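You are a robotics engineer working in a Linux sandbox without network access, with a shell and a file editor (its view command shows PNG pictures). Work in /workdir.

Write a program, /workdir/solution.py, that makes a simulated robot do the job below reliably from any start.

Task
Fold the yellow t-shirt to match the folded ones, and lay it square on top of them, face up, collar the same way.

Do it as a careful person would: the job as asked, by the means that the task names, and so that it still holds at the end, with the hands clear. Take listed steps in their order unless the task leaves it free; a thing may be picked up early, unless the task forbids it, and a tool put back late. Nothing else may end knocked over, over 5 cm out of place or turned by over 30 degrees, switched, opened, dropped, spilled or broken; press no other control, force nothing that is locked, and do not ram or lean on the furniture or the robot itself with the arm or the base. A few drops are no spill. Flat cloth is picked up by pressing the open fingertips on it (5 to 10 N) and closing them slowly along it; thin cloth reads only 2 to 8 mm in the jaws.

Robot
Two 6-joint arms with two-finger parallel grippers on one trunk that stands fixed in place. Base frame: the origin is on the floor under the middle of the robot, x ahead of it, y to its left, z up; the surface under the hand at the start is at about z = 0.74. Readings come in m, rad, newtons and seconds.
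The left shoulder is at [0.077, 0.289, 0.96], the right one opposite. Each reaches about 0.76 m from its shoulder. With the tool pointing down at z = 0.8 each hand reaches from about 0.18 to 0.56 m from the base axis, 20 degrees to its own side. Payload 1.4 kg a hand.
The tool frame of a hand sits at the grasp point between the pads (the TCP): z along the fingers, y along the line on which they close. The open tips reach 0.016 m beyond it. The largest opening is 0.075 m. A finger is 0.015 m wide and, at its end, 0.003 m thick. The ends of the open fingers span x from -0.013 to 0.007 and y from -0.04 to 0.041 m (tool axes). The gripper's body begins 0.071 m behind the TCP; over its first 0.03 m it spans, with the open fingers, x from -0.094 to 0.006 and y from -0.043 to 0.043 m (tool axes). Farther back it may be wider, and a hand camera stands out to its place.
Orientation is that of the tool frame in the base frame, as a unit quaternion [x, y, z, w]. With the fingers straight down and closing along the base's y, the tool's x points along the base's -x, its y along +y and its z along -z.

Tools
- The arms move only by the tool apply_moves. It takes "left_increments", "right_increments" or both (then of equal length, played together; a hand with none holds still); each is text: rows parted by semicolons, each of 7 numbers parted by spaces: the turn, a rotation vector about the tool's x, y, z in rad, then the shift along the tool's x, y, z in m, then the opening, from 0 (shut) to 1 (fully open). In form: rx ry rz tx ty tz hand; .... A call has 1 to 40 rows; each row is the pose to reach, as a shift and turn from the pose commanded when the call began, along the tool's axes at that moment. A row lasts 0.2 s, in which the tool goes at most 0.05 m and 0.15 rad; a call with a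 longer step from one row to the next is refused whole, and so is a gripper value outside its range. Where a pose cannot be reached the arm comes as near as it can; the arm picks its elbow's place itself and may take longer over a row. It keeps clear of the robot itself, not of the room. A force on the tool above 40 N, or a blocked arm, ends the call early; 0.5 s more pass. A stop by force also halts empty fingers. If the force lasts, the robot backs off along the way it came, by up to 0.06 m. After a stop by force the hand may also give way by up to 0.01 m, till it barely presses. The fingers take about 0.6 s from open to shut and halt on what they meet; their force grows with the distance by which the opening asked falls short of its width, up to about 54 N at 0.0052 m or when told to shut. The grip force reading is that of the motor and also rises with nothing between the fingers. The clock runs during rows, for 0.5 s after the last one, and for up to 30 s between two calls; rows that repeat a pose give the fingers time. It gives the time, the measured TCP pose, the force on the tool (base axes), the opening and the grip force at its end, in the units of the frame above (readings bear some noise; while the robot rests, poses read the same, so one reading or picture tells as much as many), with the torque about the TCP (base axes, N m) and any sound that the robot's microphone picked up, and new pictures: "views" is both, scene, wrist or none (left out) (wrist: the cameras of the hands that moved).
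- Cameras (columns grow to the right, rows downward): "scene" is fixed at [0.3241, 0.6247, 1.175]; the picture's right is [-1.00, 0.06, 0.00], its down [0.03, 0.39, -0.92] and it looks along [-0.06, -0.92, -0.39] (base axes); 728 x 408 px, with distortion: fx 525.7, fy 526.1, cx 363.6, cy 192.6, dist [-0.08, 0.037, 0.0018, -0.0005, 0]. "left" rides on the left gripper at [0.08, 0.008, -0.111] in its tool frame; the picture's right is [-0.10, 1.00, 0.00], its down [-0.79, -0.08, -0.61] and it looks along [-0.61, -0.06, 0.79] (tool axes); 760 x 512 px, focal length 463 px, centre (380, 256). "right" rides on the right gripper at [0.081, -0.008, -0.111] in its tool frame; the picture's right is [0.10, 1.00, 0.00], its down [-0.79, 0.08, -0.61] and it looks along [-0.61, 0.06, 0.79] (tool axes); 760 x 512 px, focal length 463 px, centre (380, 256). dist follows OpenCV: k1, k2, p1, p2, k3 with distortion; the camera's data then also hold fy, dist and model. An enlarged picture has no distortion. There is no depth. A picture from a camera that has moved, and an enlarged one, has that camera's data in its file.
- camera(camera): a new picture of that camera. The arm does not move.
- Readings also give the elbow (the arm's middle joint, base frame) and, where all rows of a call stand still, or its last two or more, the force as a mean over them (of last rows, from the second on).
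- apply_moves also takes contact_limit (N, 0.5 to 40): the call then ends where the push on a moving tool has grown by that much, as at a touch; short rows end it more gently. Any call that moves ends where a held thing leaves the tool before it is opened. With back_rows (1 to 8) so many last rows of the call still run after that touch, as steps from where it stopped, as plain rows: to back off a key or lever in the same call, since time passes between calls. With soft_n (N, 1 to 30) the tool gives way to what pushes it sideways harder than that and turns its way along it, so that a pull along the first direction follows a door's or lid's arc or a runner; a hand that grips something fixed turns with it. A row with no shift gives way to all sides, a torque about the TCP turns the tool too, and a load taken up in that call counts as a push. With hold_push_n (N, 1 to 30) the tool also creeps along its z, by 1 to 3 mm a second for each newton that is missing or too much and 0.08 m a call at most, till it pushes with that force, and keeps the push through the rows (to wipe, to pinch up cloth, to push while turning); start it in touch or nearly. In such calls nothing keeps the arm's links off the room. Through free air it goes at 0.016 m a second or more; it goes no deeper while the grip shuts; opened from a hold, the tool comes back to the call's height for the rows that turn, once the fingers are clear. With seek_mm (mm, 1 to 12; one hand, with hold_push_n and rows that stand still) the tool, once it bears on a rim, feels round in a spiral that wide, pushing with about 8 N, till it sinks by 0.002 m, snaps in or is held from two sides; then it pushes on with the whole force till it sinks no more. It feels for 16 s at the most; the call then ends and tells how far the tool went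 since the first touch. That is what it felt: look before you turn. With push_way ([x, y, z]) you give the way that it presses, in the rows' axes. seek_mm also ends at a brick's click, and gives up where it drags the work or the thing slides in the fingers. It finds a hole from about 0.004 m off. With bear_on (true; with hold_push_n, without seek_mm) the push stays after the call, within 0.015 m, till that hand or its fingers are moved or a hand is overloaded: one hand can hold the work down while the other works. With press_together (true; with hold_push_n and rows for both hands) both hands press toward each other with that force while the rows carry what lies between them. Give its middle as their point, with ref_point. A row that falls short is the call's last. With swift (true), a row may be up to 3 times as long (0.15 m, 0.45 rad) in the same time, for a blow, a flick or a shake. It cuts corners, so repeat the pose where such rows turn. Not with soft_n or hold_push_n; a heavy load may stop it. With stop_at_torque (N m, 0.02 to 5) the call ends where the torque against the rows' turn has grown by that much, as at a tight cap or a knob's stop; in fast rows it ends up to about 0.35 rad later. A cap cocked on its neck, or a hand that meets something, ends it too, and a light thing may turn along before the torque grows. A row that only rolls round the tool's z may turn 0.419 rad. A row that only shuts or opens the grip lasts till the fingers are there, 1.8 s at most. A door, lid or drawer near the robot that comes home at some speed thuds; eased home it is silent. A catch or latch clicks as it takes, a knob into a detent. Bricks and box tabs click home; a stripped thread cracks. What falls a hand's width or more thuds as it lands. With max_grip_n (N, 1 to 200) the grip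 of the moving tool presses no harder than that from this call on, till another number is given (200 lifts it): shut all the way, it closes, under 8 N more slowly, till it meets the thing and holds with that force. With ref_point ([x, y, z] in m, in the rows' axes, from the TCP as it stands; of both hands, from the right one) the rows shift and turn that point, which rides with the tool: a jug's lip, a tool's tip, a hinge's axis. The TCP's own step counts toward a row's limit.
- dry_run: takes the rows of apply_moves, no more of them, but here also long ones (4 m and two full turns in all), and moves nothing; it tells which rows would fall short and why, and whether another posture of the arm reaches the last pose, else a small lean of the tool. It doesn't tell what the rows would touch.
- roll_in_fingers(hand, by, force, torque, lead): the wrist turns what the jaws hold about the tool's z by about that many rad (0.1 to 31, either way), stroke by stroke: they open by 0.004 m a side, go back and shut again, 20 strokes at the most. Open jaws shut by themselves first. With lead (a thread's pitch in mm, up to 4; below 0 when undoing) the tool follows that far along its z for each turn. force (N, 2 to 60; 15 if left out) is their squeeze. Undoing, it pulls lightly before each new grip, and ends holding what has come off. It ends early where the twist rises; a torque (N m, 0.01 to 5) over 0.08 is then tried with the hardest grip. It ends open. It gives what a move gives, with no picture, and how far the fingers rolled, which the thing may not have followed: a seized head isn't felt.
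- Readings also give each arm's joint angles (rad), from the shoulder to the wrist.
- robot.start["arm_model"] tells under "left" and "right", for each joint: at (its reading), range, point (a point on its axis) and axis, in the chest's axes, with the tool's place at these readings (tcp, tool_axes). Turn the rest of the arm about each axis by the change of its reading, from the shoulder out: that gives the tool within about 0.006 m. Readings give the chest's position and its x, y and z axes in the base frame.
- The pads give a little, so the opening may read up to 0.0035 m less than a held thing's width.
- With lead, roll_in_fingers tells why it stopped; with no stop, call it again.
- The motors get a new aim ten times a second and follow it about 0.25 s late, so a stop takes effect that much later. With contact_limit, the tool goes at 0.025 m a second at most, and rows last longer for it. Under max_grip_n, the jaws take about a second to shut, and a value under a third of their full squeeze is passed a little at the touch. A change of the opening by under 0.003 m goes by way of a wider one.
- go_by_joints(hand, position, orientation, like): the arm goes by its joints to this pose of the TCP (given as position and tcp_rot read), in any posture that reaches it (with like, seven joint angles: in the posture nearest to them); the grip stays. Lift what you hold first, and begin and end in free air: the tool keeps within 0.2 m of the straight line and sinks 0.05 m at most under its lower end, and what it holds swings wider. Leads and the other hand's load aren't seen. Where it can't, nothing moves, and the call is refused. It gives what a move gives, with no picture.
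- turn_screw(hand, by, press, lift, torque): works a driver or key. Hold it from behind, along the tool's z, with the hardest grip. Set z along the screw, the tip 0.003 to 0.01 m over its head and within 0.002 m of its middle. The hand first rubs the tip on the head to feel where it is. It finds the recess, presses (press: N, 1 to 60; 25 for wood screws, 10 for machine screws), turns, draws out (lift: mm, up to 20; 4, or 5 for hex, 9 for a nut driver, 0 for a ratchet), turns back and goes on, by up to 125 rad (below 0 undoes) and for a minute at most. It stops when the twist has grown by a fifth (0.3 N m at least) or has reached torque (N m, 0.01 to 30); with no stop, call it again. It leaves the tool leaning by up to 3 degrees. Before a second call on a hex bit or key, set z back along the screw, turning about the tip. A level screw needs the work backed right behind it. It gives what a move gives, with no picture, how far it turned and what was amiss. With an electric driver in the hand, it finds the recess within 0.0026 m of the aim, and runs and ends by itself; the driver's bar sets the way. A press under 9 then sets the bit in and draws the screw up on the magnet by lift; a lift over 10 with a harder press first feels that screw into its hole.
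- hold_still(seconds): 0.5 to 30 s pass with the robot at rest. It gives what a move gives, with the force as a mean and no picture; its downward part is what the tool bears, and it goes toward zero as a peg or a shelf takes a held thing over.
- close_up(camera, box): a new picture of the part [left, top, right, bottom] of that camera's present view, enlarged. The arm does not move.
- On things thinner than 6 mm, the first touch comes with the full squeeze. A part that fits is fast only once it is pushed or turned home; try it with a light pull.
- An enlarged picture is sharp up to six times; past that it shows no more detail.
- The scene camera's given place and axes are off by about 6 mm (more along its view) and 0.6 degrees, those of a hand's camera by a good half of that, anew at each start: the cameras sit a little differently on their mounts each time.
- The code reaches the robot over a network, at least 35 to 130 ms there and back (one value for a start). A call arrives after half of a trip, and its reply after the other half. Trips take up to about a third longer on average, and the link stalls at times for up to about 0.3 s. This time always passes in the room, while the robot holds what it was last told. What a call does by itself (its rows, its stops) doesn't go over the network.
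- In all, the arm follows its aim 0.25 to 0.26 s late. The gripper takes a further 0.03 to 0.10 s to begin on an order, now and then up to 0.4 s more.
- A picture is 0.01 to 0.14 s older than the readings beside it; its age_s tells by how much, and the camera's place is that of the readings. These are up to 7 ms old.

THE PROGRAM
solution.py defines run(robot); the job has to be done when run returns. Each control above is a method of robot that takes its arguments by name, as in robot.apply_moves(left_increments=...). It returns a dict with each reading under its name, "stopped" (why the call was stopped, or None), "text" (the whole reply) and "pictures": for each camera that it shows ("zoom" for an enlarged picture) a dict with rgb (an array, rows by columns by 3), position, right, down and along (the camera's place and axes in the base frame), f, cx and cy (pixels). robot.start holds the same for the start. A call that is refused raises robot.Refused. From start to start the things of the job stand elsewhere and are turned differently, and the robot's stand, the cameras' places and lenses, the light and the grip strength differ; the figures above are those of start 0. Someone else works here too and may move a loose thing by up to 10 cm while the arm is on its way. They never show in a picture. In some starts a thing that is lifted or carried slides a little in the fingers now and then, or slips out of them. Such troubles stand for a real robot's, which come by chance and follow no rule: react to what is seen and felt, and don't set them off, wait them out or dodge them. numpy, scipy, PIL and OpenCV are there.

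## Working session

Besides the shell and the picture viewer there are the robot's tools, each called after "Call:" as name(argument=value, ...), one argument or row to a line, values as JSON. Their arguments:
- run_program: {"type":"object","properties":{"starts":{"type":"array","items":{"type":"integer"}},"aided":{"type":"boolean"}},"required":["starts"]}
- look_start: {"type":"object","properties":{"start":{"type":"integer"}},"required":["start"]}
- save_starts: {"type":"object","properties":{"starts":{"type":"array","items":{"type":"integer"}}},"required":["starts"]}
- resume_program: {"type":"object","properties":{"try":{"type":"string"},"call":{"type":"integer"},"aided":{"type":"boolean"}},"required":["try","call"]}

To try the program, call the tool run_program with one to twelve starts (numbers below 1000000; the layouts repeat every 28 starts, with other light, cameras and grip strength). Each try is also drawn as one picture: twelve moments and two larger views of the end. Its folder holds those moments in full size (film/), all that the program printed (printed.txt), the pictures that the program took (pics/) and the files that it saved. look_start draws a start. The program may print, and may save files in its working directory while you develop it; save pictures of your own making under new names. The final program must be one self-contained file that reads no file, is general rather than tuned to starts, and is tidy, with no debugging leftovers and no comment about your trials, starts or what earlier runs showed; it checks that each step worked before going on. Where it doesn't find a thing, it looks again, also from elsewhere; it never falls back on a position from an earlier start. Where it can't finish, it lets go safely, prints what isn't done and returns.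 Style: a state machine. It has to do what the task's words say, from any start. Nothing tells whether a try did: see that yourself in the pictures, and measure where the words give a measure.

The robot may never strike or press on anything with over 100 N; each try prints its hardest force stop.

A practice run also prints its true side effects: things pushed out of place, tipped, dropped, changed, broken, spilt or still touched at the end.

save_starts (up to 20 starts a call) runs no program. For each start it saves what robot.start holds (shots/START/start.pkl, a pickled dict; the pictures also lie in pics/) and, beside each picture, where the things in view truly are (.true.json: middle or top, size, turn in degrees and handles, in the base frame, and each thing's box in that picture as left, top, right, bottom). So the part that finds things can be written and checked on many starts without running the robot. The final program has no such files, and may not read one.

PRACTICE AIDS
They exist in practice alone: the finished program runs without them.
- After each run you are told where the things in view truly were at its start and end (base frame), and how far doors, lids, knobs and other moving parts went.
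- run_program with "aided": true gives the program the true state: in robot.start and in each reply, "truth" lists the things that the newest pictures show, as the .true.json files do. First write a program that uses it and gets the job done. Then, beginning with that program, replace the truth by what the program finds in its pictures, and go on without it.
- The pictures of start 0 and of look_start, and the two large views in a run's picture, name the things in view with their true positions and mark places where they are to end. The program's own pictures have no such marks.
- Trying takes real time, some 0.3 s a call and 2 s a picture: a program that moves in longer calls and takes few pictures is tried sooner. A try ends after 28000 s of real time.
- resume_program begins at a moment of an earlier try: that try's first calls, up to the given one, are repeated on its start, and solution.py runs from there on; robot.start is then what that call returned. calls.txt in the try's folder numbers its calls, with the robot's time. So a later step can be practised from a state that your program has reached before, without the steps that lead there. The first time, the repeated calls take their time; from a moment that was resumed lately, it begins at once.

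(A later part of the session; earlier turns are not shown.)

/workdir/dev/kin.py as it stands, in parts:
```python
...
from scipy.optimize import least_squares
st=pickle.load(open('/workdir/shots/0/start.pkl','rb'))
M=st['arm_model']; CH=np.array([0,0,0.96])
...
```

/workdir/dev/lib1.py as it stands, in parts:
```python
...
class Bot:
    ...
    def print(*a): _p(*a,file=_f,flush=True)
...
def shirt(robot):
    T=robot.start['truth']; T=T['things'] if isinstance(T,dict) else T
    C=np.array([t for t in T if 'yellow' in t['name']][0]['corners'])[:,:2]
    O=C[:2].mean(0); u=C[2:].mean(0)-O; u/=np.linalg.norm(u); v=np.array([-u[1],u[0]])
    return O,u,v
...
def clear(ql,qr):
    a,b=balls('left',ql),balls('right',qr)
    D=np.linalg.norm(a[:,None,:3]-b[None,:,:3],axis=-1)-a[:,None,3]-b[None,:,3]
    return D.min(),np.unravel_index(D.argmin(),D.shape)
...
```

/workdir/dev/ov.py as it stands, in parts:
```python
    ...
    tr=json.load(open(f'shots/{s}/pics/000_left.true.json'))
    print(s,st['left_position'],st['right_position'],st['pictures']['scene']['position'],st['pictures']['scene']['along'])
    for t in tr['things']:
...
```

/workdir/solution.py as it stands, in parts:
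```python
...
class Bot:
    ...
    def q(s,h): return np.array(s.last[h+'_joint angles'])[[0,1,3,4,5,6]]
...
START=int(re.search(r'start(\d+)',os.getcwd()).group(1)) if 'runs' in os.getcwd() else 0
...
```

```bash
mkdir -p /workdir/src; cd /workdir/src; cat > a_geometry.py <<'E'
"""Fold the yellow t-shirt and lay it on the stack of folded ones.

The hand cameras find the shirt and calibrate both arms on its outline. Both
hands fold its sides under and then halve it; the left hand lays the packet on
the stack. The cloth is measured after every step, and what is seen decides the
next state.
"""
from collections import namedtuple

import cv2
import numpy as np
from scipy.optimize import least_squares
from scipy.spatial.transform import Rotation

TABLE = 0.74
STACK_TOP = TABLE + 0.042
SIDES = {"left": 1, "right": -1}

# The flat shirt's outline: metres from the middle of its hem, along and across it.
HALF_SHIRT = np.array([(0, 0.1665), (0.263, 0.1665), (0.2485, 0.2042), (0.341, 0.2626),
                       (0.395, 0.168), (0.436, 0.066), (0.445, 0.052), (0.4325, 0.024)])
SHIRT = np.vstack([HALF_SHIRT, HALF_SHIRT[::-1] * (1, -1)])


class Mishap(Exception):
    """A step did not go as it should."""


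# ---------------------------------------------------------------- geometry

class Patch(namedtuple("Patch", "x y heading length width", defaults=(0.0, 0.0))):
    """A place on the table; its heading (rad) points the way the collar does."""

    @property
    def axes(self):
        c, s = np.cos(self.heading), np.sin(self.heading)
        return np.array([[c, s], [-s, c]])

    def at(self, along, across=0.0):
        return np.array([self.x, self.y]) + np.array([along, across]) @ self.axes

    def local(self, points):
        return (np.asarray(points) - (self.x, self.y)) @ self.axes.T

    def outline(self):
        return np.array([(-1, 1), (1, 1), (1, -1), (-1, -1)]) * (self.length / 2, self.width / 2)


def outline_distance(points, polygon):
    """Signed distance from each point to the polygon's edge."""
    edges = np.roll(polygon, -1, axis=0) - polygon
    offsets = points[..., None, :] - polygon
    share = np.clip((offsets * edges).sum(-1) / (edges ** 2).sum(-1), 0, 1)
    gaps = np.linalg.norm(offsets - share[..., None] * edges, axis=-1)
    signs = np.sign(offsets[..., 1] * edges[:, 0] - offsets[..., 0] * edges[:, 1])
    return np.take_along_axis(gaps * signs, gaps.argmin(-1)[..., None], -1)[..., 0]


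def turn(axis, angle):
    """Rotation matrices about the x (0), y (1) or z (2) axis."""
    i, j = (axis + 1) % 3, (axis + 2) % 3
    matrix = np.zeros(np.shape(angle) + (3, 3))
    matrix[..., axis, axis] = 1
    matrix[..., i, i] = matrix[..., j, j] = np.cos(angle)
    matrix[..., j, i] = np.sin(angle)
    matrix[..., i, j] = -np.sin(angle)
    return matrix


def minimise(residuals, guess, **options):
    """Least squares for a function that takes many trial vectors at once."""
    nudges = 1e-5 * np.eye(len(guess))

    def jacobian(x):
        values = residuals(np.vstack([x, x + nudges]))
        return (values[1:] - values[0]).T / 1e-5

    return least_squares(lambda x: residuals(x[None])[0], guess, jacobian, **options)


E
cat > b_arms.py <<'E'
# ---------------------------------------------------------------- arm model

JOINT_LOW = np.array([-2.45, -1.42, 0.15, -1.42, 0.35, -1.95])
JOINT_HIGH = np.array([2.45, 1.95, 2.60, 1.42, 2.80, 1.95])
STIFFNESS = np.array([80.0, 80.0, 80.0, 10.0, 10.0, 10.0])
FINGERTIPS = np.array([-0.003, 0, 0.016])
FULL_OPENING = 0.075

# Balls that cover an arm: frame of the chain, x and z in that frame, radius.
BALLS = np.array([
    (1, 0, 0.066, 0.035), (1, 0, 0.132, 0.035), (1, 0, 0.198, 0.035), (2, 0, 0, 0.05),
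    (2, 0.04, 0.047, 0.035), (2, 0.09, 0.05, 0.035), (2, 0.14, 0.054, 0.035),
    (2, 0.19, 0.057, 0.035), (3, 0, 0, 0.04), (3, 0, -0.074, 0.04), (3, 0.045, -0.074, 0.04),
    (6, -0.044, -0.125, 0.04), (6, -0.02, -0.085, 0.04), (6, -0.068, -0.08, 0.035),
    (6, 0.04, -0.115, 0.01), (6, 0.085, -0.115, 0.018), (6, -0.02, -0.04, 0.03), (6, 0, 0, 0.016)])
PLATFORM_MIDDLE, PLATFORM_HALF = np.array([0.035, 0, 0.82]), np.array([0.125, 0.45, 0.03])

# A hand's pose is its fingertips' x, y, z, its yaw (0: the jaws close along y), its tilt
# about the closing line, and that line's slope. These say how much each may give.
TRAVEL = np.array([0.006, 0.006, 0.004, 0.15, 0.25, 0.25])
CARRY = np.array([0.001, 0.001, 0.001, 0.15, 0.25, 0.25])
PINCH = np.array([0.001, 0.001, 0.001, 0.15, 0.25, 0.01])


def chain(side, joints):
    """Origins and axes of the six joints' frames and, last, of the tool."""
    links = (((0.06, 0.3 * side, 0.96), 2, -side, 0), ((0.02, 0, 0), 1, 1, 0),
             ((0, 0, 0.264), 1, 1, np.pi / 2), ((0.245, 0, 0.06), 1, 1, np.pi / 2),
             ((0, 0, -0.074), 0, side, np.pi / 2), ((0, 0, 0), 2, side, 0))
    origin = np.zeros(joints.shape[:-1] + (3,))
    axes, origins, frames = np.eye(3), [], []
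    for index, (shift, axis, sign, zero) in enumerate(links):
        origin = origin + axes @ shift
        axes = axes @ turn(axis, sign * (joints[..., index] - zero))
        origins.append(origin)
        frames.append(axes)
    frames.append(axes * (-1, 1, -1))
    origins.append(origin + frames[-1] @ (0.044, 0, 0.1663))
    return np.stack(origins, -2), np.stack(frames, -3)


def tool(side, joints):
    origins, frames = chain(side, joints)
    return origins[..., -1, :], frames[..., -1, :, :]


def balls(side, joints):
    origins, frames = chain(side, joints)
    link = BALLS[:, 0].astype(int)
    return (origins[..., link, :] + frames[..., link, :, 0] * BALLS[:, 1:2]
            + frames[..., link, :, 2] * BALLS[:, 2:3])


class Arm:
    """One arm: where it was told to be, and how its readings differ from the truth."""

    def __init__(self, name, readings):
        self.name, self.side = name, SIDES[name]
        self.offsets = np.zeros(6)
        self.mount = np.zeros(6)
        self.aim = self.joints(readings)
        self.opening = FULL_OPENING

    def joints(self, readings):
        return np.array(readings[self.name + "_joint angles"])[[0, 1, 3, 4, 5, 6]]

    def pose(self, joints):
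        point, axes = tool(self.side, joints + self.offsets)
        angles = (np.arctan2(-axes[..., 0, 1], axes[..., 1, 1]),
                  np.arctan2(-axes[..., 2, 0], -axes[..., 2, 2]), np.arcsin(axes[..., 2, 1]))
        return np.concatenate([point + axes @ FINGERTIPS, np.stack(angles, -1)], -1)

    def lean(self, joints, force):
        """The change of aim that makes the soft joints press down with this force."""
        heights = self.pose(np.vstack([joints, joints + 1e-5 * np.eye(6)]))[:, 2]
        return -force * (heights[1:] - heights[0]) / 1e-5 / STIFFNESS


def crowding(arms, joints):
    """How far the arms come too near to each other, the platform and the table (m)."""
    radius = BALLS[:, 3]
    left, right = (balls(arm.side, joints[arm.name]) for arm in arms.values())
    apart = np.linalg.norm(left[..., None, :] - right[..., None, :, :], axis=-1)
    lacks = [0.05 - (apart - radius - radius[:, None]).min(-1)]
    for arm, centres in zip(arms.values(), (left, right)):
        outside = np.maximum(np.abs(centres - PLATFORM_MIDDLE) - PLATFORM_HALF, 0)
        lacks.append(0.018 - (np.linalg.norm(outside, axis=-1) - radius)[..., 4:])
        heights = balls(arm.side, joints[arm.name] + arm.offsets)[..., 2] - radius
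        lacks.append(TABLE + 0.02 - heights[..., :-2])
    return np.maximum(np.concatenate(lacks, -1), 0)


def posture(arms, before, goals, give):
    """Joint angles near the last ones that meet the goals and keep the arms clear."""
    names = list(goals)

    def residuals(trials):
        joints = {name: np.tile(angles, (len(trials), 1)) for name, angles in before.items()}
        joints.update(zip(names, np.split(trials, len(names), axis=1)))
        terms = [crowding(arms, joints) / 0.002]
        for name in names:
            error = arms[name].pose(joints[name]) - goals[name]
            error[:, 3] = (error[:, 3] + np.pi) % (2 * np.pi) - np.pi
            terms += [error / give, (joints[name] - before[name]) / 0.6]
        return np.concatenate(terms, axis=1)

    low, high = np.tile(JOINT_LOW, len(names)), np.tile(JOINT_HIGH, len(names))
    guess = np.clip(np.concatenate([before[name] for name in names]), low + 1e-4, high - 1e-4)
    best = minimise(residuals, guess, bounds=(low, high), ftol=1e-3, max_nfev=30).x
    return {**before, **dict(zip(names, np.split(best, len(names))))}


def plan(arms, start, waypoints, give, stride):
    """Postures along straight lines through waypoints ({hand: pose})."""
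    path = [start]
    last = {name: arms[name].pose(start[name]) for name in waypoints[0]}
    limit = np.array([stride] * 3 + [0.12] * 3)
    for goals in waypoints:
        spans = [np.linalg.norm((goals[name] - last[name]) / limit) for name in goals]
        for share in np.linspace(0, 1, int(max(spans)) + 2)[1:]:
            between = {name: last[name] + share * (goals[name] - last[name]) for name in goals}
            path.append(posture(arms, path[-1], between, give))
        last = goals
    return path[1:]


def hand_at(point, height, yaw, tilt=0.0):
    return np.array([point[0], point[1], height, yaw, tilt, 0.0])


E
cat > /tmp/a.py <<'E'
exec(open('/workdir/src/a_geometry.py').read()+open('/workdir/src/b_arms.py').read())
import json,pickle,time,sys
np.set_printoptions(precision=3,suppress=True,linewidth=200)
def truth(s):
    T=json.load(open(f'/workdir/shots/{s}/pics/000_scene.true.json'))['things']
    for c in ('left','right'):
        for t in json.load(open(f'/workdir/shots/{s}/pics/000_{c}.true.json'))['things']:
            if t['name'] not in [x['name'] for x in T]: T.append(t)
    y=[t for t in T if 'yellow' in t['name']][0]; S=[t for t in T if 'teal' in t['name']][0]
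    C=np.array(y['corners'])[:,:2]; O=C[:2].mean(0); u=C[2:].mean(0)-O
    return Patch(*O,np.arctan2(u[1],u[0])),Patch(*S['centre'][:2],np.radians(S['yaw']+90),0.229,0.189)
pickle.dump([tuple(map(tuple,truth(s))) for s in range(28)],open('/workdir/dev/truth.pkl','wb'))
st=pickle.load(open('/workdir/shots/0/start.pkl','rb'))
arms={n:Arm(n,st) for n in SIDES}; start={n:a.aim for n,a in arms.items()}
print(arms['left'].pose(start['left']),st['left_position'])
def rep(path,goals):
    c=max(crowding(arms,p).max() for p in path); e={n:arms[n].pose(path[-1][n])-goals[n] for n in goals}
    return '%2d %2.0f'%(c*1000,max(np.linalg.norm(v[:3]) for v in e.values())*1000)+' '+' '.join('%4.0f%4.0f%4.0f'%tuple(np.degrees(arms[n].pose(path[-1][n])[3:])) for n in goals)
for s in range(28):
    sh,S=truth(s); out='%2d'%s
    for side in (1,-1):
        far,near=('left','right')[::side]
        G=lambda d,z:{far:hand_at(sh.at(0.38,side*(0.095+d)),TABLE+z,sh.heading,0.5),near:hand_at(sh.at(0.02,side*(0.095+d)),TABLE+z,sh.heading,0)}
        t=time.time()
        p=plan(arms,start,[G(0,0.12)],TRAVEL,0.045); p+=plan(arms,p[-1],[G(0,0.0)],PINCH,0.03)
        out+=' | '+rep(p,G(0,0))
    print(out,len(p),'%.2f'%(time.time()-t))
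E
python3 /tmp/a.py
```

```text
[ 0.318  0.114  0.935 -0.012  0.008  0.001] [0.3148, 0.1142, 0.9504]Traceback (most recent call last):
  File "/tmp/a.py", line 25, in <module>
    p=plan(arms,start,[G(0,0.12)],TRAVEL,0.045); p+=plan(arms,p[-1],[G(0,0.0)],PINCH,0.03)
  File "<string>", line 202, in plan
  File "<string>", line 189, in posture
  File "<string>", line 78, in minimise
    return func(*args, **kwargs)
    vector_fun = VectorFunction(
        fun_wrapped,
    ...<6 lines>...
        workers=workers
    )
    self._update_fun()
    ~~~~~~~~~~~~~~~~^^
    self.f = self.fun_wrapped(xp_copy(self.x))
             ~~~~~~~~~~~~~~~~^^^^^^^^^^^^^^^^^
    return np.atleast_1d(self.fun(x))
                         ~~~~~~~~^^^
    return self.f(x, *self.args, **self.kwargs)
           ~~~~~~^^^^^^^^^^^^^^^^^^^^^^^^^^^^^^
  File "<string>", line 78, in <lambda>
  File "<string>", line 185, in residuals
ValueError: all the input array dimensions except for the concatenation axis must match exactly, but along dimension 0, the array at index 0 has size 18 and the array at index 1 has size 1
```

```bash
cd /workdir/src; python3 - <<'E'
s=open('b_arms.py').read()
s=s.replace("""    return (origins[..., link, :] + frames[..., link, :, 0] * BALLS[:, 1:2]
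            + frames[..., link, :, 2] * BALLS[:, 2:3])""","""    return origins[..., link, :] + (frames[..., link, :, ::2] * BALLS[:, None, 1:3]).sum(-1)""")
s=s.replace("[-2.45, -1.42, 0.15, -1.42, 0.35, -1.95]","[-2.45, -1.42, 0.60, -1.42, 0.35, -1.95]").replace("[2.45, 1.95, 2.60, 1.42, 2.80, 1.95]","[2.45, 1.95, 2.90, 1.42, 2.80, 1.95]")
open('b_arms.py','w').write(s)
E
python3 /tmp/a.py
```

```text
[ 0.318  0.114  0.935 -0.012  0.008  0.001] [0.3148, 0.1142, 0.9504]
 0 |  0  0    2  29  -0    2 -10   0 |  0  0    6  33   0    8  -8  -0 13 1.01
 1 |  0  0    3  28   0    2 -11   0 |  0  0    3  29   0    3 -11  -0 13 0.75
 2 |  0  0    7  27   0    6 -11   0 |  0  0    9  31   0   11 -11  -0 13 0.91
 3 |  0  0    5  28   0    4 -11   0 |  0  0    6  31   0    7 -11  -0 13 0.99
 4 |  0  0    3  37  -0    4  -9   0 |  0  0    4  35   0   42 -23  -0 14 1.14
 5 |  0  0    7  28   0    7 -11   0 |  1  0   11  34   0   20  -8  -0 13 0.95
 6 |  0  0    8  28   0    7 -11   0 |  0  0   13  32   0   17  -9  -0 13 1.17
 7 |  0  0    6  28   0    5 -11   0 |  0  0   11  33   0   15  -8  -0 13 1.20
 8 |  0  0    1  28   0   -0 -11   0 |  0  0    1  28   0    2 -11  -0 13 0.69
 9 |  0  0   -1  30  -0   -2 -11   0 |  0  0   -1  28  -0   -0 -11  -0 13 0.51
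10 |  0  0    7  28   0    6 -11   0 |  0  0   14  34   0   19  -6  -0 14 0.96
11 |  0  0    3  28   0    3 -11   0 |  0  0    3  30   0    6 -11  -0 13 0.95
12 |  0  0    4  28   0    3 -11   0 |  0  0    4  30   0    5 -11  -0 13 0.96
13 |  0  0    6  31  -0    6  -0  -0 |  1  0   20  39   0   34 -13  -0 14 1.03
14 |  0  0    4  40  -0    5  -5   0 |  0  0    5  33   0   47 -28  -0 15 0.61
15 |  1  0    5  27   0    5 -11  -0 |  0  0    5  29   0    5 -11  -0 13 0.53
16 |  0  0    4  29  -0    3 -11   0 |  0  0    8  32   0   10  -9  -0 13 0.56
17 |  0  0    0  29  -0   -1 -11   0 |  0  0    0  28  -0    1 -11  -0 13 0.34
18 |  0  0   -4  34  -0   -5  -4   0 |  0  0    3  35   0    5  -5  -0 14 0.85
19 |  0  0    7  30  -0    7  -4   0 |  0  0   16  37   0   36 -16  -0 14 0.63
20 |  0  0    5  28   0    4 -11   0 |  0  0    8  32   0   11  -9  -0 13 1.60
21 |  0  0   -1  28   0   -1 -11   0 |  0  0   -1  28  -0    0 -11  -0 13 0.76
22 |  0  0    0  28   0   -1 -11   0 |  0  0    0  28  -0    1 -11  -0 13 0.64
23 |  0  0    4  28   0    3 -10   0 |  0  0    9  32   0   11  -8  -0 13 1.20
24 |  0  0   -2  38  -0   -0  -0   0 |  2  1    8  42   0   21   0  -1 14 1.20
25 |  0  0   -1  41  -0    2  -1   0 |  0  0    3  35   0   44 -22  -0 15 1.51
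26 |  0  0    2  28   0    2 -11   0 |  0  0    2  28  -0    3 -11  -0 13 0.93
27 |  2  1  -13  43  -0    3   4   0 |  0  0    3  37   0   45 -21  -0 16 2.65
```

```bash
cd /workdir/src; python3 - <<'E'
s=open('b_arms.py').read()
i=s.index('def crowding(')
s=s[:i]+'''def box_distance(points, patch, low, high):
    """Distance from points to an upright box that stands on the patch."""
    flat = np.abs(patch.local(points[..., :2])) - (patch.length / 2, patch.width / 2)
    rise = np.maximum(points[..., 2:] - high, low - points[..., 2:])
    return np.linalg.norm(np.maximum(np.concatenate([flat, rise], -1), 0), axis=-1)


def hand_at(point, height, yaw, tilt=0.0, slope=0.0):
    return np.array([point[0], point[1], height, yaw, tilt, slope])


class Planner:
    """Finds postures that bring the fingertips where they are wanted with the arms clear."""

    def __init__(self, arms):
        self.arms = arms
        self.stack = None

    def crowding(self, joints):
        """By how much the arms come too near each other, the platform, table and stack (m)."""
        radius = BALLS[:, 3]
        left, right = (balls(side, joints[name]) for name, side in SIDES.items())
        apart = np.linalg.norm(left[..., None, :] - right[..., None, :, :], axis=-1)
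        lacks = [0.05 + radius - (apart - radius).min(-1)]
        for arm, read in zip(self.arms.values(), (left, right)):
            true = balls(arm.side, joints[arm.name] + arm.offsets)
            lacks.append((0.018 + radius - box_distance(read, *PLATFORM))[..., 4:])
            lacks.append((TABLE + 0.02 + radius - true[..., 2])[..., :-2])
            if self.stack:
                room = box_distance(true, self.stack, TABLE, STACK_TOP)
                lacks.append((0.02 + radius - room)[..., :-2])
        return np.maximum(np.concatenate(lacks, -1), 0)

    def posture(self, before, goals, give):
        """Joint angles, near those before, for the hands' goal poses."""
        names = list(goals)

        def residuals(trials):
            joints = {name: np.tile(angles, (len(trials), 1)) for name, angles in before.items()}
            joints.update(zip(names, np.split(trials, len(names), axis=1)))
            terms = [self.crowding(joints) / 0.002]
            for name in names:
                error = self.arms[name].pose(joints[name]) - goals[name]
                error[:, 3] = wrap(error[:, 3])
                terms += [error / give, (joints[name] - before[name]) / 0.6]
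            return np.concatenate(terms, axis=1)

        low, high = np.tile(JOINT_LOW, len(names)), np.tile(JOINT_HIGH, len(names))
        guess = np.clip(np.concatenate([before[name] for name in names]), low + 1e-4, high - 1e-4)
        best = minimise(residuals, guess, bounds=(low, high), ftol=1e-3, max_nfev=30).x
        return {**before, **dict(zip(names, np.split(best, len(names))))}

    def path(self, start, waypoints, give, stride):
        """Postures along straight lines through the waypoints, each {hand: pose}."""
        postures = [start]
        last = {name: self.arms[name].pose(start[name]) for name in waypoints[0]}
        limit = np.array([stride] * 3 + [0.12] * 3)
        for goals in waypoints:
            span = max(np.linalg.norm((goals[name] - last[name]) / limit) for name in goals)
            for share in np.linspace(0, 1, int(span) + 2)[1:]:
                between = {name: last[name] + share * (goals[name] - last[name]) for name in goals}
                postures.append(self.posture(postures[-1], between, give))
            last = goals
        return postures[1:]


'''
s=s.replace("PLATFORM_MIDDLE, PLATFORM_HALF = np.array([0.035, 0, 0.82]), np.array([0.125, 0.45, 0.03])","PLATFORM = (Patch(0.035, 0.0, 0.0, 0.25, 0.9), 0.79, 0.85)")
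open('b_arms.py','w').write(s)
s=open('a_geometry.py').read()
s=s.replace('''def turn(axis''','''def wrap(angle):
    return (angle + np.pi) % (2 * np.pi) - np.pi


def turn(axis''')
open('a_geometry.py','w').write(s)
E
cat > c_vision.py <<'E'
# ---------------------------------------------------------------- vision

HIDDEN, BARE, YELLOW, TEAL = range(4)
CELL = 0.002
GRID = np.stack(np.meshgrid(np.arange(0.08, 0.86, CELL), np.arange(-0.5, 0.7, CELL),
                            indexing="ij"), -1)
# Spread of an arm's errors: six joint offsets, then its camera's shift and turn.
ERROR_SPREAD = np.array([0.015, 0.025, 0.035, 0.045, 0.04, 0.04] + [0.003] * 3 + [0.007] * 3)


def grow(mask, size):
    return cv2.dilate(mask.astype(np.uint8), np.ones((size, size), np.uint8)) > 0


def shrink(mask, size):
    return ~grow(~mask, size)


def sort_colours(rgb):
    """Label each pixel; the grey fingers serve as the white balance."""
    image = cv2.GaussianBlur(rgb.astype(np.float32), (3, 3), 0) + 2
    red, green = np.log(image[..., 0] / image[..., 1]), np.log(image[..., 1] / image[..., 2])
    fingers = (np.abs(red) < 0.18) & (np.abs(green) < 0.18) & (image.max(-1) < 140)
    fingers[:len(fingers) // 2] = False
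    if fingers.any():
        red, green = red - np.median(red[fingers]), green - np.median(green[fingers])
    labels = np.full(red.shape, BARE, np.uint8)
    for label, mask in ((TEAL, red < -0.22), (YELLOW, (green > 0.52) & (red < 0.28))):
        labels[shrink(grow(grow(shrink(mask, 3), 3), 9), 9)] = label
    labels[grow(shrink((np.abs(red) < 0.12) & (np.abs(green) < 0.16), 5), 13)] = HIDDEN
    return labels


class View:
    """One picture of a hand's camera, with the posture that it was taken in."""

    def __init__(self, arm, readings, picture):
        self.arm, self.joints = arm, arm.joints(readings)
        self.labels = sort_colours(picture["rgb"])
        self.focal, self.centre = picture["f"], np.array([picture["cx"], picture["cy"]]) - 0.5
        point, axes = tool(arm.side, self.joints)
        self.place = axes.T @ (np.array(picture["position"]) - point)
        self.axes = axes.T @ np.array([picture["right"], picture["down"], picture["along"]]).T

    def camera(self, errors):
        """The camera's true place and axes, given the arm's errors."""
        point, axes = tool(self.arm.side, self.joints + errors[..., :6])
        place = point + (axes @ (self.place + errors[..., 6:9])[..., None])[..., 0]
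        return place, axes @ Rotation.from_rotvec(errors[..., 9:]).as_matrix() @ self.axes

    def edge_rays(self, colour, count=120):
        """Rays through the border between this colour and the bare table."""
        border = (self.labels == colour) & grow(self.labels == BARE, 3)
        pixels = np.argwhere(border)[:, ::-1]
        pixels = pixels[np.random.default_rng(0).permutation(len(pixels))[:count]]
        return np.column_stack([(pixels - self.centre) / self.focal, np.ones(len(pixels))])

    def from_above(self, height):
        """The labels of the grid's cells at this height."""
        place, axes = self.camera(self.arm.errors)
        seen = (GRID - place[:2]) @ axes[:2] + (height - place[2]) * axes[2]
        pixels = seen[..., :2] / np.maximum(seen[..., 2:], 1e-3) * self.focal + self.centre
        pixels = np.clip(pixels, -5, 5000).astype(np.float32)
        return cv2.remap(self.labels, pixels[..., 0], pixels[..., 1], cv2.INTER_NEAREST,
                         borderValue=HIDDEN)


class Footprint:
    """What several views agree on as the ground plan of a coloured thing."""

    def __init__(self, views, colour, height, cover=HIDDEN):
        plans = np.array([view.from_above(height) for view in views])
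        free = ~np.isin(plans, (colour, cover, HIDDEN)).all(0)
        found = grow(shrink((plans == colour).any(0) & ~free, 3), 3)
        contours = cv2.findContours(found.astype(np.uint8), cv2.RETR_EXTERNAL,
                                    cv2.CHAIN_APPROX_NONE)[0]
        if not contours:
            raise Mishap("nothing of that colour is in view")
        contour = max(contours, key=cv2.contourArea)
        self.mask = cv2.fillPoly(np.zeros(found.shape, np.uint8), [contour], 1) > 0
        self.height, self.area = height, self.mask.sum() * CELL ** 2
        rows, columns = contour[:, 0, ::-1].T
        real = grow(free, 5)[rows, columns]
        self.edge, self.whole = GRID[rows, columns][real], real.mean()
        self.middle = GRID[self.mask].mean(0)

    def fit(self, guess, outline, spread=0.004):
        """The patch whose outline lies best on the edge, and the usual gap that is left."""
        def gaps(numbers):
            patch = Patch(*numbers, *guess[len(numbers):])
            return outline_distance(patch.local(self.edge), outline(patch))

        numbers = np.array(guess if outline is Patch.outline else guess[:3])
        for scale in (0.02, spread):
            numbers = least_squares(gaps, numbers, loss="soft_l1", f_scale=scale, x_scale=0.01).x
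        return Patch(*numbers, *guess[len(numbers):]), np.percentile(np.abs(gaps(numbers)), 80)

    def rectangle(self, heading):
        """The rectangle that lies best on the edge, headed about this way."""
        spans = Patch(*self.middle, heading).local(GRID[self.mask]).std(0) * 12 ** 0.5
        return self.fit(Patch(*self.middle, heading, *spans), Patch.outline)


def calibrate(arms, views, shirt):
    """Fit both arms' errors and the flat shirt's place to its outline in all views."""
    sights = [(view, view.edge_rays(YELLOW)) for view in views]
    sights = [(view, rays) for view, rays in sights if len(rays) > 20]
    slots = {"left": slice(3, 15), "right": slice(15, 27)}

    def misses(trials):
        """Pixels by which the outline misses the edges of each view."""
        result = []
        for view, rays in sights:
            place, axes = view.camera(trials[:, slots[view.arm.name]])
            ways = rays @ axes.transpose(0, 2, 1)
            depth = (TABLE + 0.003 - place[:, 2:]) / np.minimum(ways[..., 2], -0.1)
            points = place[:, None, :2] + ways[..., :2] * depth[..., None] - trials[:, None, :2]
            points = points @ turn(2, trials[:, 2])[:, :2, :2]
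            result.append(outline_distance(points, SHIRT) / depth * view.focal)
        return np.concatenate(result, axis=1)

    def residuals(trials, scale):
        miss = misses(trials) / scale
        softened = np.sign(miss) * np.sqrt(np.log1p(miss ** 2))
        return np.concatenate([0.3 * softened, trials[:, 3:] / np.tile(ERROR_SPREAD, 2)], axis=1)

    if {view.arm.name for view, _ in sights} != set(arms):
        raise Mishap("a hand's camera does not see the shirt")
    numbers = np.concatenate([shirt[:3], np.zeros(24)])
    for scale in (40, 12, 4):
        numbers = minimise(lambda trials: residuals(trials, scale), numbers, x_scale=0.01,
                           ftol=1e-4, max_nfev=25).x
    if np.percentile(np.abs(misses(numbers[None])), 80) > 8:
        raise Mishap("the shirt's outline does not fit")
    for name, arm in arms.items():
        arm.errors = numbers[slots[name]]
    return Patch(*numbers[:3])


E
python3 - <<'E'
s=open('/workdir/src/b_arms.py').read()
s=s.replace("""        self.offsets = np.zeros(6)
        self.mount = np.zeros(6)
""","""        self.errors = np.zeros(12)
""").replace("joints + self.offsets","joints + self.errors[:6]").replace("arm.offsets","arm.errors[:6]")
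open('/workdir/src/b_arms.py','w').write(s)
E
cat > /tmp/a.py <<'E'
exec(''.join(open('/workdir/src/'+f).read() for f in ('a_geometry.py','b_arms.py','c_vision.py')))
import json,pickle,time,sys,glob
np.set_printoptions(precision=3,suppress=True,linewidth=200)
TR=pickle.load(open('/workdir/dev/truth.pkl','rb'))
for s in (0,9,27):
    st=pickle.load(open(f'/workdir/shots/{s}/start.pkl','rb')); arms={n:Arm(n,st) for n in SIDES}
    V0=[View(a,st,st['pictures'][n]) for n,a in arms.items()]; V=[]
    for f in sorted(glob.glob(f'/workdir/runs/005_start{s}/p*.pkl'))[:20]:
        p,r,L=pickle.load(open(f,'rb')); h=f.split('_')[-2]; V.append(View(arms[h],L,p))
    for sel in ([1,5,7,8],[1,2,4,5,7,8],range(10),[1,7],[]):
        for a in arms.values(): a.errors=np.zeros(12)
        W=V0+[V[2*i+k] for i in sel for k in (0,1)]
        t=time.time(); F=Footprint(W,YELLOW,TABLE); g=Patch(*(F.middle-(0.23,0)),0)
        sh=calibrate(arms,W,g)
        F=Footprint(W,YELLOW,TABLE+0.003); sh2,gap=F.fit(sh,lambda p:SHIRT)
        print(s,len(W),(np.array(sh[:3])-TR[s][0][:3])*[1000,1000,57.3],(np.array(sh2[:3])-TR[s][0][:3])*[1000,1000,57.3],'gap %.1f whole %.2f area %.3f'%(gap*1000,F.whole,F.area),'%.1fs'%(time.time()-t))
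        for a in arms.values(): print('     ',np.degrees(a.errors[:6]).round(1),(a.errors[6:9]*1000).round(1),np.degrees(a.errors[9:]).round(1))
E
python3 /tmp/a.py
```

```text
0 10 [0.953 0.142 0.04 ] [ 0.533  0.326 -0.051] gap 3.1 whole 1.00 area 0.156 2.5s
      [ 0.7  0.8 -0.7 -0.8  1.6  0.8] [ 2.1  0.2 -2.9] [ 0.  -0.3 -0. ]
      [ 0.1  1.2 -0.9  0.4  0.1  0.5] [ 0.8 -0.5 -2.3] [ 0.2 -0.3  0. ]
0 14 [-0.227  0.1   -0.049] [-0.204  0.672 -0.292] gap 3.5 whole 1.00 area 0.156 3.0s
      [ 0.9  0.4 -0.3 -0.8  1.6  0.8] [ 2.4 -0.6 -3.1] [-0.  -0.3  0. ]
      [ 0.   0.6 -0.5  0.5  0.1  0.6] [ 1.4  0.7 -2.2] [ 0.3 -0.3 -0. ]
0 22 [-2.493 -0.282 -0.306] [-2.662  0.092 -0.658] gap 3.9 whole 1.00 area 0.155 4.0s
      [ 1.   0.3 -0.3 -0.8  1.6  0.7] [ 2.7 -0.8 -3.4] [-0.  -0.3  0. ]
      [-0.2  0.6 -0.5  0.8  0.   0.6] [ 2.3  1.2 -3.3] [ 0.2 -0.2 -0. ]
0 6 [-1.06   1.754 -0.06 ] [-0.921  1.747 -0.15 ] gap 2.1 whole 1.00 area 0.158 0.9s
      [ 0.5 -0.4 -0.1 -0.5  1.4  0.5] [0.7 0.1 0.1] [-0.1 -0.  -0. ]
      [ 0.2  0.2 -0.3  0.5 -0.2  0.8] [-0.6 -0.5 -0.2] [ 0.3 -0.1  0. ]
0 2 [-6.421  1.266 -0.055] [-6.372  1.19  -0.092] gap 1.5 whole 0.77 area 0.140 0.4s
      [ 0.1 -0.1 -0.2 -0.3  0.9  0. ] [ 0.1 -0.3 -0. ] [-0. -0.  0.]
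      [ 0.   0.2 -0.1  0.5 -0.1  0.4] [-0.1  0.3 -0.2] [0. 0. 0.]
9 10 [11.131 -0.449 -1.006] [10.836 -0.269 -0.783] gap 4.0 whole 1.00 area 0.155 1.6s
      [-0.3  0.4 -0.4 -4.7 -3.8 -1.1] [ 1.6  0.1 -1.4] [ 0.2 -0.3  0. ]
      [-0.4  0.8 -0.8 -0.7  0.8 -0.2] [ 2.6 -1.5 -3.9] [ 0.  -0.4  0. ]
9 14 [11.434 -0.787 -1.088] [11.061 -0.575 -0.874] gap 4.1 whole 1.00 area 0.155 3.7s
      [-0.2  0.3 -0.4 -4.7 -3.8 -1.1] [ 1.8 -0.3 -1.2] [ 0.2 -0.3  0. ]
      [-0.6  0.6 -0.6 -0.6  0.7 -0.3] [ 2.8 -0.6 -3.8] [ 0.  -0.4  0. ]
9 22 [10.303 -2.406 -1.432] [ 9.716 -3.005 -1.257] gap 4.6 whole 1.00 area 0.155 5.2s
      [ 0.2  0.1  0.3 -5.4 -3.9 -1.1] [ 1.6 -0.3 -1.7] [ 0.1 -0.4  0.1]
      [-1.   0.6 -0.6 -0.3  0.7 -0.3] [ 3.8 -0.3 -5.2] [-0.  -0.4 -0. ]
9 6 [ 7.957  0.959 -1.194] [ 8.389  1.058 -1.016] gap 3.0 whole 1.00 area 0.157 1.1s
      [-0.  -0.7  0.3 -4.5 -3.8 -0.9] [1.4 0.2 0.8] [ 0.1 -0.2  0. ]
      [-0.3 -0.5 -0.3 -0.1  0.4  0.3] [ 1.1 -0.9 -0.2] [ 0.2 -0.1  0. ]
9 2 [ 2.628  5.634 -0.866] [ 2.781  6.637 -1.   ] gap 1.9 whole 0.77 area 0.136 0.5s
      [ 0.1 -0.5 -1.  -2.7 -3.4 -0.2] [ 0.1 -0.1  0.3] [0.1 0.  0. ]
      [ 0.  -0.1 -0.4 -0.3  0.2 -0. ] [-0.1  0.2 -0.1] [ 0. -0. -0.]
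27 10 [-2.696 -1.     0.046] [-2.9   -0.753  0.069] gap 2.9 whole 1.00 area 0.157 1.9s
      [ 0.6  0.8 -0.2 -0.4  0.8 -1.5] [ 0.7 -1.7 -0.5] [ 0.1 -0.3  0.1]
      [ 0.4  0.2  0.  -0.4  1.   2.7] [-0.8 -0.7  0.1] [ 0.3 -0.1  0.1]
27 14 [-2.058  0.454  0.178] [-3.718 -0.305  0.216] gap 5.0 whole 1.00 area 0.154 3.5s
      [ 0.5  0.4  0.3 -0.5  0.9 -1.5] [ 0.8 -2.7 -0.7] [ 0.1 -0.3  0.2]
      [ 0.6  0.1  0.1 -0.6  0.9  2.7] [-0.6  0.3  0.7] [ 0.4 -0.2  0.1]
27 22 [-2.544  1.039  0.079] [-5.34   0.977 -0.435] gap 24.1 whole 1.00 area 0.151 7.2s
      [ 0.3  0.2  0.3 -0.3  0.8 -1.8] [ 0.4 -2.9  0.3] [ 0.1 -0.2  0.2]
      [ 0.6  0.1  0.1 -0.6  0.9  2.9] [-0.6  0.4  0.9] [ 0.4 -0.2  0.1]
27 6 [-2.356 -0.971  0.014] [-2.271 -0.789  0.04 ] gap 1.9 whole 0.98 area 0.157 2.1s
      [ 0.5  0.3  0.5 -0.8  0.6 -1.7] [-0.2 -1.4  0.2] [ 0.  -0.3  0.1]
      [ 0.2 -0.1  0.3 -0.5  0.8  2.4] [-1.2 -1.   0.3] [ 0.3 -0.1  0.1]
27 2 [ 1.87  -0.991  1.352] [ 2.047 -0.378  1.304] gap 1.4 whole 0.95 area 0.158 0.7s
      [ 0.4  0.4  0.2 -1.   0.9 -0.7] [ 0.3 -0.6  0.4] [-0. -0.  0.]
      [ 0.2  0.2 -0.3 -0.8  0.9  0.8] [-0.3  0.6  0.1] [ 0. -0.  0.]
```

```bash
cd /workdir/src; python3 - <<'E'
s=open('c_vision.py').read()
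s=s.replace("""        pixels = np.clip(pixels, -5, 5000).astype(np.float32)
""","""        pixels[np.linalg.norm(GRID - place[:2], axis=-1) > 1.3 * (place[2] - height)] = -5
        pixels = np.clip(pixels, -5, 5000).astype(np.float32)
""").replace("The labels of the grid's cells at this height.","The labels of the grid's cells at this height; glancing sights count as hidden.")
open('c_vision.py','w').write(s)
E
cat > d_motion.py <<'E'
# ---------------------------------------------------------------- motion

PRESS = 7.0
LEAST_HOLD = 0.0015


class Hands:
    """Moves both arms, and keeps track of what they were told."""

    def __init__(self, robot):
        self.robot, self.readings = robot, robot.start
        self.arms = {name: Arm(name, robot.start) for name in SIDES}
        self.planner = Planner(self.arms)

    def aims(self):
        return {name: arm.aim for name, arm in self.arms.items()}

    def pose(self, name):
        arm = self.arms[name]
        return arm.pose(arm.joints(self.readings))

    def lags(self):
        """How far friction holds each joint short of its aim."""
        return {name: arm.aim - arm.joints(self.readings) for name, arm in self.arms.items()}

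    def views(self):
        return [View(arm, self.readings, self.readings["pictures"][name])
                for name, arm in self.arms.items() if name in self.readings["pictures"]]

    def play(self, names, steps, **options):
        """Run steps of (posture, opening), cut into rows and calls of an allowed size."""
        rows, before = [], self.aims()
        for posture, opening in steps:
            count = 1 + int(max(self.row_size(name, before, posture) for name in names))
            for share in np.linspace(0, 1, count + 1)[1:]:
                rows.append(({name: before[name] + share * (posture[name] - before[name])
                              for name in names}, opening))
            before = posture
        for first in range(0, len(rows), 40):
            self.call(names, rows[first:first + 40], options if first + 40 >= len(rows) else {})

    def row_size(self, name, before, after):
        (p0, axes0), (p1, axes1) = (tool(SIDES[name], posture[name]) for posture in (before, after))
        return max(np.linalg.norm(p1 - p0) / 0.047,
                   Rotation.from_matrix(axes0.T @ axes1).magnitude() / 0.14)

    def call(self, names, rows, options):
        texts = {}
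        for name in names:
            origin, axes = tool(SIDES[name], self.arms[name].aim)
            points, frames = tool(SIDES[name], np.array([posture[name] for posture, _ in rows]))
            table = np.column_stack([Rotation.from_matrix(axes.T @ frames).as_rotvec(),
                                     (points - origin) @ axes,
                                     [opening / FULL_OPENING for _, opening in rows]])
            texts[name + "_increments"] = "; ".join(" ".join(f"{value:.5f}" for value in row)
                                                    for row in table)
        self.readings = self.robot.apply_moves(**texts, **options)
        trouble = self.readings["stopped"]
        if not trouble and "out of reach" in self.readings["text"]:
            trouble = "a pose was out of reach"
        for name in names:
            arm = self.arms[name]
            arm.aim = arm.joints(self.readings) if trouble else rows[-1][0][name]
        if trouble:
            raise Mishap(trouble)

    def travel(self, waypoints, opening=FULL_OPENING, look=False):
        """Move the empty hands through free air; with look, return their views."""
        path = self.planner.path(self.aims(), waypoints, TRAVEL, 0.04)
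        steps = [(posture, opening) for posture in path + path[-1:] * 2]
        self.play(list(waypoints[0]), steps, views="wrist" if look else "none")
        return self.views() if look else []

    def pinch(self, goals, opening, thickness):
        """Press the open fingertips on the cloth at the goals and close them along it."""
        names = list(goals)
        down = self.planner.path(self.aims(), [raised(goals, thickness + 0.015)], PINCH, 0.025)
        self.play(names, [(posture, opening) for posture in down])
        lags = self.lags()
        down = self.planner.path(self.aims(), [goals], PINCH, 0.012)

        def pressing(posture, force):
            return {name: posture[name] + lags[name] + self.arms[name].lean(posture[name], force)
                    for name in names}

        steps = [(pressing(posture, 0), opening) for posture in down]
        steps += [(pressing(down[-1], share * PRESS), opening) for share in (0.5, 1, 1)]
        steps += [(pressing(down[-1], PRESS + 0.2 * row), opening * max(0, 1 - row / 4))
                  for row in range(1, 6)]
        self.play(names, steps)
        self.check_hold(names)
        return down[-1]

    def check_hold(self, names):
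        for name in names:
            if self.readings[name + "_gripper_width"] < LEAST_HOLD:
                raise Mishap(f"the {name} hand holds no cloth")

    def carry(self, start, waypoints):
        """Move the pinched cloth through the waypoints."""
        names = list(waypoints[0])
        path = self.planner.path(start, waypoints, CARRY, 0.03)
        self.play(names, [(posture, 0) for posture in [start] + path])
        self.check_hold(names)

    def let_go(self, names, opening):
        """Make up for the joints' lag, open the fingers and rise."""
        lags, here = self.lags(), self.aims()
        exact = {name: here[name] + lags[name] for name in names}
        goals = raised({name: self.arms[name].pose(here[name]) for name in names}, 0.09)
        steps = [(exact, 0), (exact, 0), (exact, opening)]
        steps += [(posture, opening) for posture in self.planner.path(here, [goals], CARRY, 0.03)]
        self.play(names, steps)


def raised(goals, height):
    return {name: pose + (0, 0, height, 0, 0, 0) for name, pose in goals.items()}


E
cat > e_job.py <<'E'
# ---------------------------------------------------------------- the job

QUARTER = np.pi / 2
PARKED = hand_at((0.30, -0.22), 0.94, 0.3)

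# Where the hands look at the flat shirt from: along, across, height, yaw, tilt (left hand).
SURVEY_POSES = ((0.02, 0.12, 0.94, 0.0, 0.0), (0.11, 0.25, 0.92, -1.2, 0.0),
                (0.23, 0.15, 0.87, -0.35, 0.35), (0.10, 0.15, 0.92, 0.45, 0.0))

P = dict(side_v=0.098, side_far=0.38, side_near=0.02, side_w=0.035, side_top=-0.05, side_back=-0.23,
         half_u=0.205, half_v=0.058, half_w=0.05, half_end=-0.155, half_z=0.015,
         edge_in=0.012, edge_w=0.045, lay_end=0.03, lay_z=0.02, lay_far=0.25, lay_slope=0.0)


class Job:
    """The states; each one returns the next."""

    def __init__(self, robot):
        self.hands = Hands(robot)
        self.shirt = self.strip = self.packet = self.stack = None

    def survey(self):
        hands = self.hands
        views = hands.views()
        rough = Patch(*(Footprint(views, YELLOW, TABLE).middle - (0.24, 0)), 0.05)
        rough = calibrate(hands.arms, views, rough)
        for along, across, height, yaw, tilt in SURVEY_POSES:
            views += hands.travel([{name: hand_at(rough.at(along, side * across), height,
                                                  rough.heading + side * yaw, tilt)
                                    for name, side in SIDES.items()}], look=True)
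        self.shirt = calibrate(hands.arms, views, rough)
        note("shirt", self.shirt, *[np.r_[np.degrees(a.errors[:6]), a.errors[6:9] * 1000].round(1) for a in hands.arms.values()])
        self.find_stack(Footprint(views, TEAL, STACK_TOP).middle)
        return self.fold_sides

    def find_stack(self, middle):
        patch = Patch(*middle, 0.0, 0.23, 0.19)
        for _ in range(3):
            views = []
            for along in (-0.09, 0.02):
                views += self.hands.travel([{"left": hand_at(patch.at(along), 0.96, patch.heading)}], look=True)
            plan = Footprint(views, TEAL, STACK_TOP - 0.008)
            last, (patch, gap) = patch, plan.rectangle(patch.heading)
            note("stack", patch, gap, plan.whole, plan.area)
            if plan.whole > 0.9 and np.linalg.norm(patch.at(0) - last.at(0)) < 0.05:
                self.stack = self.hands.planner.stack = patch
                return
        raise Mishap("the stack is not in full view")

    def measure(self, patch):
        views = []
        for along in (-0.3 * patch.length, 0.3 * patch.length):
            views += self.hands.travel([{name: hand_at(patch.at(along, side * 0.15), 0.94,
                                                       patch.heading - side * 1.3)
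                                         for name, side in SIDES.items()}], look=True)
        plan = Footprint(views, YELLOW, TABLE + 0.008)
        patch, gap = plan.rectangle(patch.heading)
        note("measure", patch, gap, plan.whole, plan.area)
        return patch

    def fold_sides(self):
        hands, shirt = self.hands, self.shirt
        grips = {"left": (P["side_far"], 0.5), "right": (P["side_near"], -0.15)}

        def line(across, height):
            return {name: hand_at(shirt.at(along, across), TABLE + height, shirt.heading, tilt)
                    for name, (along, tilt) in grips.items()}

        middle = np.clip(0.04 - shirt.at(0.22)[1], 0.0, 0.14)
        end = middle + 0.095
        start = P["side_v"]
        hands.travel([line(start, 0.10)], P["side_w"], look=True)
        held = hands.pinch(line(start, 0), P["side_w"], 0.005)
        hands.carry(held, [line(start, 0.16), line(end + P["side_top"], 0.35), line(end + P["side_back"], 0.17),
                           line(end - 0.08, 0.09), line(end - 0.02, 0.03), line(end, 0.012)])
        hands.let_go(list(grips), P["side_w"])
        self.strip = self.measure(Patch(*shirt.at(0.22, middle), shirt.heading, 0.43, 0.19))
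        return self.halve

    def halve(self):
        hands, strip = self.hands, self.strip
        fold = P["half_u"] - strip.length / 2

        def line(along, height):
            return {name: hand_at(strip.at(fold + along, side * P["half_v"]), TABLE + height,
                                  strip.heading - side * QUARTER, 0.55)
                    for name, side in SIDES.items()}

        hands.travel([line(0, 0.10)], P["half_w"], look=True)
        held = hands.pinch(line(0, 0), P["half_w"], 0.015)
        hands.carry(held, [line(0, 0.12), line(0.06, 0.25), line(P["half_end"] + 0.035, 0.045), line(P["half_end"], P["half_z"])])
        hands.let_go(list(SIDES), P["half_w"])
        self.packet = self.measure(Patch(*strip.at(fold - 0.05), strip.heading, 0.22, 0.19))
        return self.lay_on_stack

    def lay_on_stack(self):
        hands, packet = self.hands, self.packet
        hands.travel([{"right": PARKED}])
        stack = self.stack

        def edge(patch, along, height, slope=0.0):
            return {"left": hand_at(patch.at(along - patch.length / 2), height, patch.heading - QUARTER, 0, slope)}

        grip = P["edge_in"]
        hands.travel([edge(packet, grip, TABLE + 0.10)], P["edge_w"], look=True)
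        held = hands.pinch(edge(packet, grip, TABLE), P["edge_w"], 0.025)
        end = P["lay_end"]
        hands.carry(held, [edge(packet, grip + 0.03, TABLE + 0.1), edge(packet, grip + 0.12, STACK_TOP + 0.25),
                           edge(stack, end + P["lay_far"], STACK_TOP + 0.25), edge(stack, end + 0.03, STACK_TOP + 0.045, P["lay_slope"]),
                           edge(stack, end, STACK_TOP + P["lay_z"], P["lay_slope"])])
        hands.let_go(["left"], P["edge_w"])
        return self.check

    def check(self):
        views, stack = [], self.stack
        for along in (-0.09, 0.02):
            views += self.hands.travel([{"left": hand_at(stack.at(along), 0.98, stack.heading)}], look=True)
        views += self.hands.travel([{"left": hand_at(stack.at(0, 0.1), 0.98, stack.heading - 1.2)}], look=True)
        plan = Footprint(views, YELLOW, STACK_TOP + 0.012)
        patch, gap = plan.rectangle(stack.heading)
        note("final", Patch(*stack.local(patch.at(0)), patch.heading - stack.heading, patch.length, patch.width), gap, plan.whole, plan.area)
        return None


def run(robot):
    state = Job(robot).survey
    while state:
        state = state()
E
cat > /workdir/dev/hooks.py <<'E'


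# ======== dev hooks
import os, re, pickle, time, traceback
np.set_printoptions(precision=3, suppress=True, linewidth=200)
_m = re.search(r'start(\d+)', os.getcwd()); START = int(_m.group(1)) if _m else 0
_out = open('out.txt', 'w')
def _fmt(a):
    if isinstance(a, Patch): return 'Patch(%.3f %.3f %.1fdeg L%.3f W%.3f)' % (a.x, a.y, np.degrees(a.heading), a.length, a.width)
    if isinstance(a, (float, np.floating)): return '%.4f' % a
    return str(a)
def note(*a):
    s = ' '.join(_fmt(x) for x in a); _out.write('## ' + s + '\n'); _out.flush()
_REC = []
class _Proxy:
    def __init__(s, r): s._r = r; s.start = r.start; s.Refused = r.Refused; s.n = 0; s.keep(r.start, 'start')
    def keep(s, L, tag):
        d = {k: v for k, v in L.items() if k != 'pictures'}
        d['pictures'] = {c: {k: (cv2.imencode('.png', v)[1] if k == 'rgb' else v) for k, v in p.items()} for c, p in (L.get('pictures') or {}).items()}
        pickle.dump(d, open('r%03d.pkl' % s.n, 'wb'))
        T = L.get('truth')
        if T:
            for t in (T['things'] if isinstance(T, dict) else T):
                if 'orange' not in t['name']: _out.write('   truth %s\n' % {k: v for k, v in t.items() if k in ('centre', 'corners', 'top_z', 'yaw')})
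    def __getattr__(s, k):
        f = getattr(s._r, k)
        def g(**kw):
            t0 = time.time(); L = f(**kw); s.n += 1
            who = [x.name for x in traceback.extract_stack()[:-1] if x.name not in ('play', 'call', 'run', '_run')][-2:]
            _out.write('[%d %s] t=%.1f real=%.0f %s\n' % (s.n, '/'.join(who), L.get('t', -1), time.time() - t0, L.get('stopped') or ''))
            for l in L['text'].split('\n'):
                if not l.startswith(('t:', 'left_', 'right_', 'chest', 'left joints', 'right joints')) and k == 'apply_moves': _out.write('   TEXT ' + l[:250] + '\n')
            if k == 'apply_moves' and _H and who[-1] != 'travel':
                for h in SIDES:
                    if h + '_increments' in kw:
                        a = _H[0].arms[h]; p = a.pose(a.joints(L))
                        _out.write('   %s tip %s ang %s F %s w %.4f gf %.0f\n' % (h[0], p[:3], np.degrees(p[3:]).round(0), np.array(L[h + '_force']).round(1), L[h + '_gripper_width'], L[h + '_grasp_force']))
            s.keep(L, k); _out.flush()
            return L
        return g
_H = []
_hinit = Hands.__init__
def _hi(s, r): _hinit(s, r); _H.append(s)
Hands.__init__ = _hi
_cal = calibrate
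def calibrate(arms, views, shirt):
    r = _cal(arms, views, shirt); pickle.dump({n: a.errors for n, a in arms.items()}, open('errors.pkl', 'wb')); return r
_run = run
def run(robot):
    variant(START)
    try: _run(_Proxy(robot))
    except Exception: _out.write(traceback.format_exc()); print('EXC', traceback.format_exc()[-300:])
    _out.flush()
def variant(s): pass
E
cat > /workdir/dev/build.sh <<'E'
#!/bin/bash
# build.sh [variants.py] : dev build ; build.sh final : clean build
cd /workdir
if [ "$1" = final ]; then cat src/[a-z]_*.py > solution.py; else cat src/[a-z]_*.py dev/hooks.py $1 > solution.py; fi
python3 -m py_compile solution.py && wc -l solution.py
E
chmod +x /workdir/dev/build.sh
cat > /workdir/dev/fake2.py <<'E'
import sys,pickle,time,glob
exec(''.join(open(f).read() for f in sorted(glob.glob('/workdir/src/[a-z]_*.py'))))
np.set_printoptions(precision=3,suppress=True,linewidth=200)
TR=pickle.load(open('/workdir/dev/truth.pkl','rb'))
note=lambda *a:None
class R:
    def __init__(s,n): s.start=pickle.load(open(f'/workdir/shots/{n}/start.pkl','rb'))
import traceback
REP=[]
_path=Planner.path
def path(s,start,wp,give,stride):
    worst=[0,0,0,0]; _post=Planner.posture
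    def post(s,before,goals,give):
        r=_post(s,before,goals,give)
        e=[s.arms[n].pose(r[n])-goals[n] for n in goals]
        worst[0]=max(worst[0],s.crowding(r).max()*1000); worst[1]=max(worst[1],max(np.linalg.norm(x[:3]) for x in e)*1000)
        worst[2]=max(worst[2],max(np.degrees(np.abs(x[3:]).max()) for x in e)); worst[3]=max(worst[3],max(np.degrees(np.abs(r[n]-before[n]).max()) for n in goals))
        return r
    Planner.posture=post; p=_path(s,start,wp,give,stride); Planner.posture=_post
    who='/'.join(x.name for x in traceback.extract_stack()[-3:-1])
    REP.append((who,len(p),*worst,give is TRAVEL)); return p
Planner.path=path
def call(s,names,rows,options):
    L=dict(s.readings); L['pictures']={}
    for n in names:
        s.arms[n].aim=rows[-1][0][n]; q=s.arms[n].aim; L[n+'_joint angles']=np.r_[q[:2],0,q[2:]]; L[n+'_gripper_width']=0.004
    s.readings=L
Hands.call=call
for n in map(int,sys.argv[1:] or range(28)):
    sh,S=Patch(*TR[n][0]),Patch(*TR[n][1]); REP.clear(); t=time.time()
    class Footprint:
        def __init__(s,views,colour,*a,**k):
            s.colour=colour; s.middle=S.at(0) if colour==TEAL else sh.at(0.24); s.whole=1; s.area=0
        def rectangle(s,h):
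            if s.colour==TEAL: return S,0
            return sys._getframe(1).f_locals.get('patch',S),0
    calibrate=lambda a,v,r: sh
    run(R(n))
    print(n,'%.0fs'%(time.time()-t),'rows',sum(r[1] for r in REP),'; '.join('%s c%.0f p%.0f a%.0f j%.0f'%(r[0],*r[2:6]) for r in REP if r[2]>4 or r[3]>(30 if r[6] else 3) or r[4]>32 or r[5]>25))
E
cd /workdir; time python3 dev/fake2.py
```

```text
0 11s rows 260 
1 15s rows 258 
2 16s rows 261 
3 18s rows 262 
4 16s rows 261 fold_sides/carry c0 p0 a33 j17
5 14s rows 258 
6 15s rows 262 
7 15s rows 257 
8 16s rows 260 
9 14s rows 260 
10 16s rows 260 
11 13s rows 255 
12 14s rows 258 
13 18s rows 255 
14 13s rows 258 fold_sides/carry c0 p0 a32 j16
15 15s rows 260 
16 8s rows 263 
17 8s rows 260 
18 8s rows 258 
19 8s rows 259 
20 8s rows 262 
21 8s rows 259 
22 8s rows 260 
23 8s rows 258 
24 8s rows 259 lay_on_stack/carry c0 p0 a34 j11
25 8s rows 260 fold_sides/carry c0 p0 a36 j23
26 8s rows 260 
27 7s rows 261 fold_sides/carry c0 p0 a33 j16
real	5m34.019s
user	5m25.548s
sys	0m0.537s
```

```bash
cd /workdir; dev/build.sh
```

```text
667 solution.py
```

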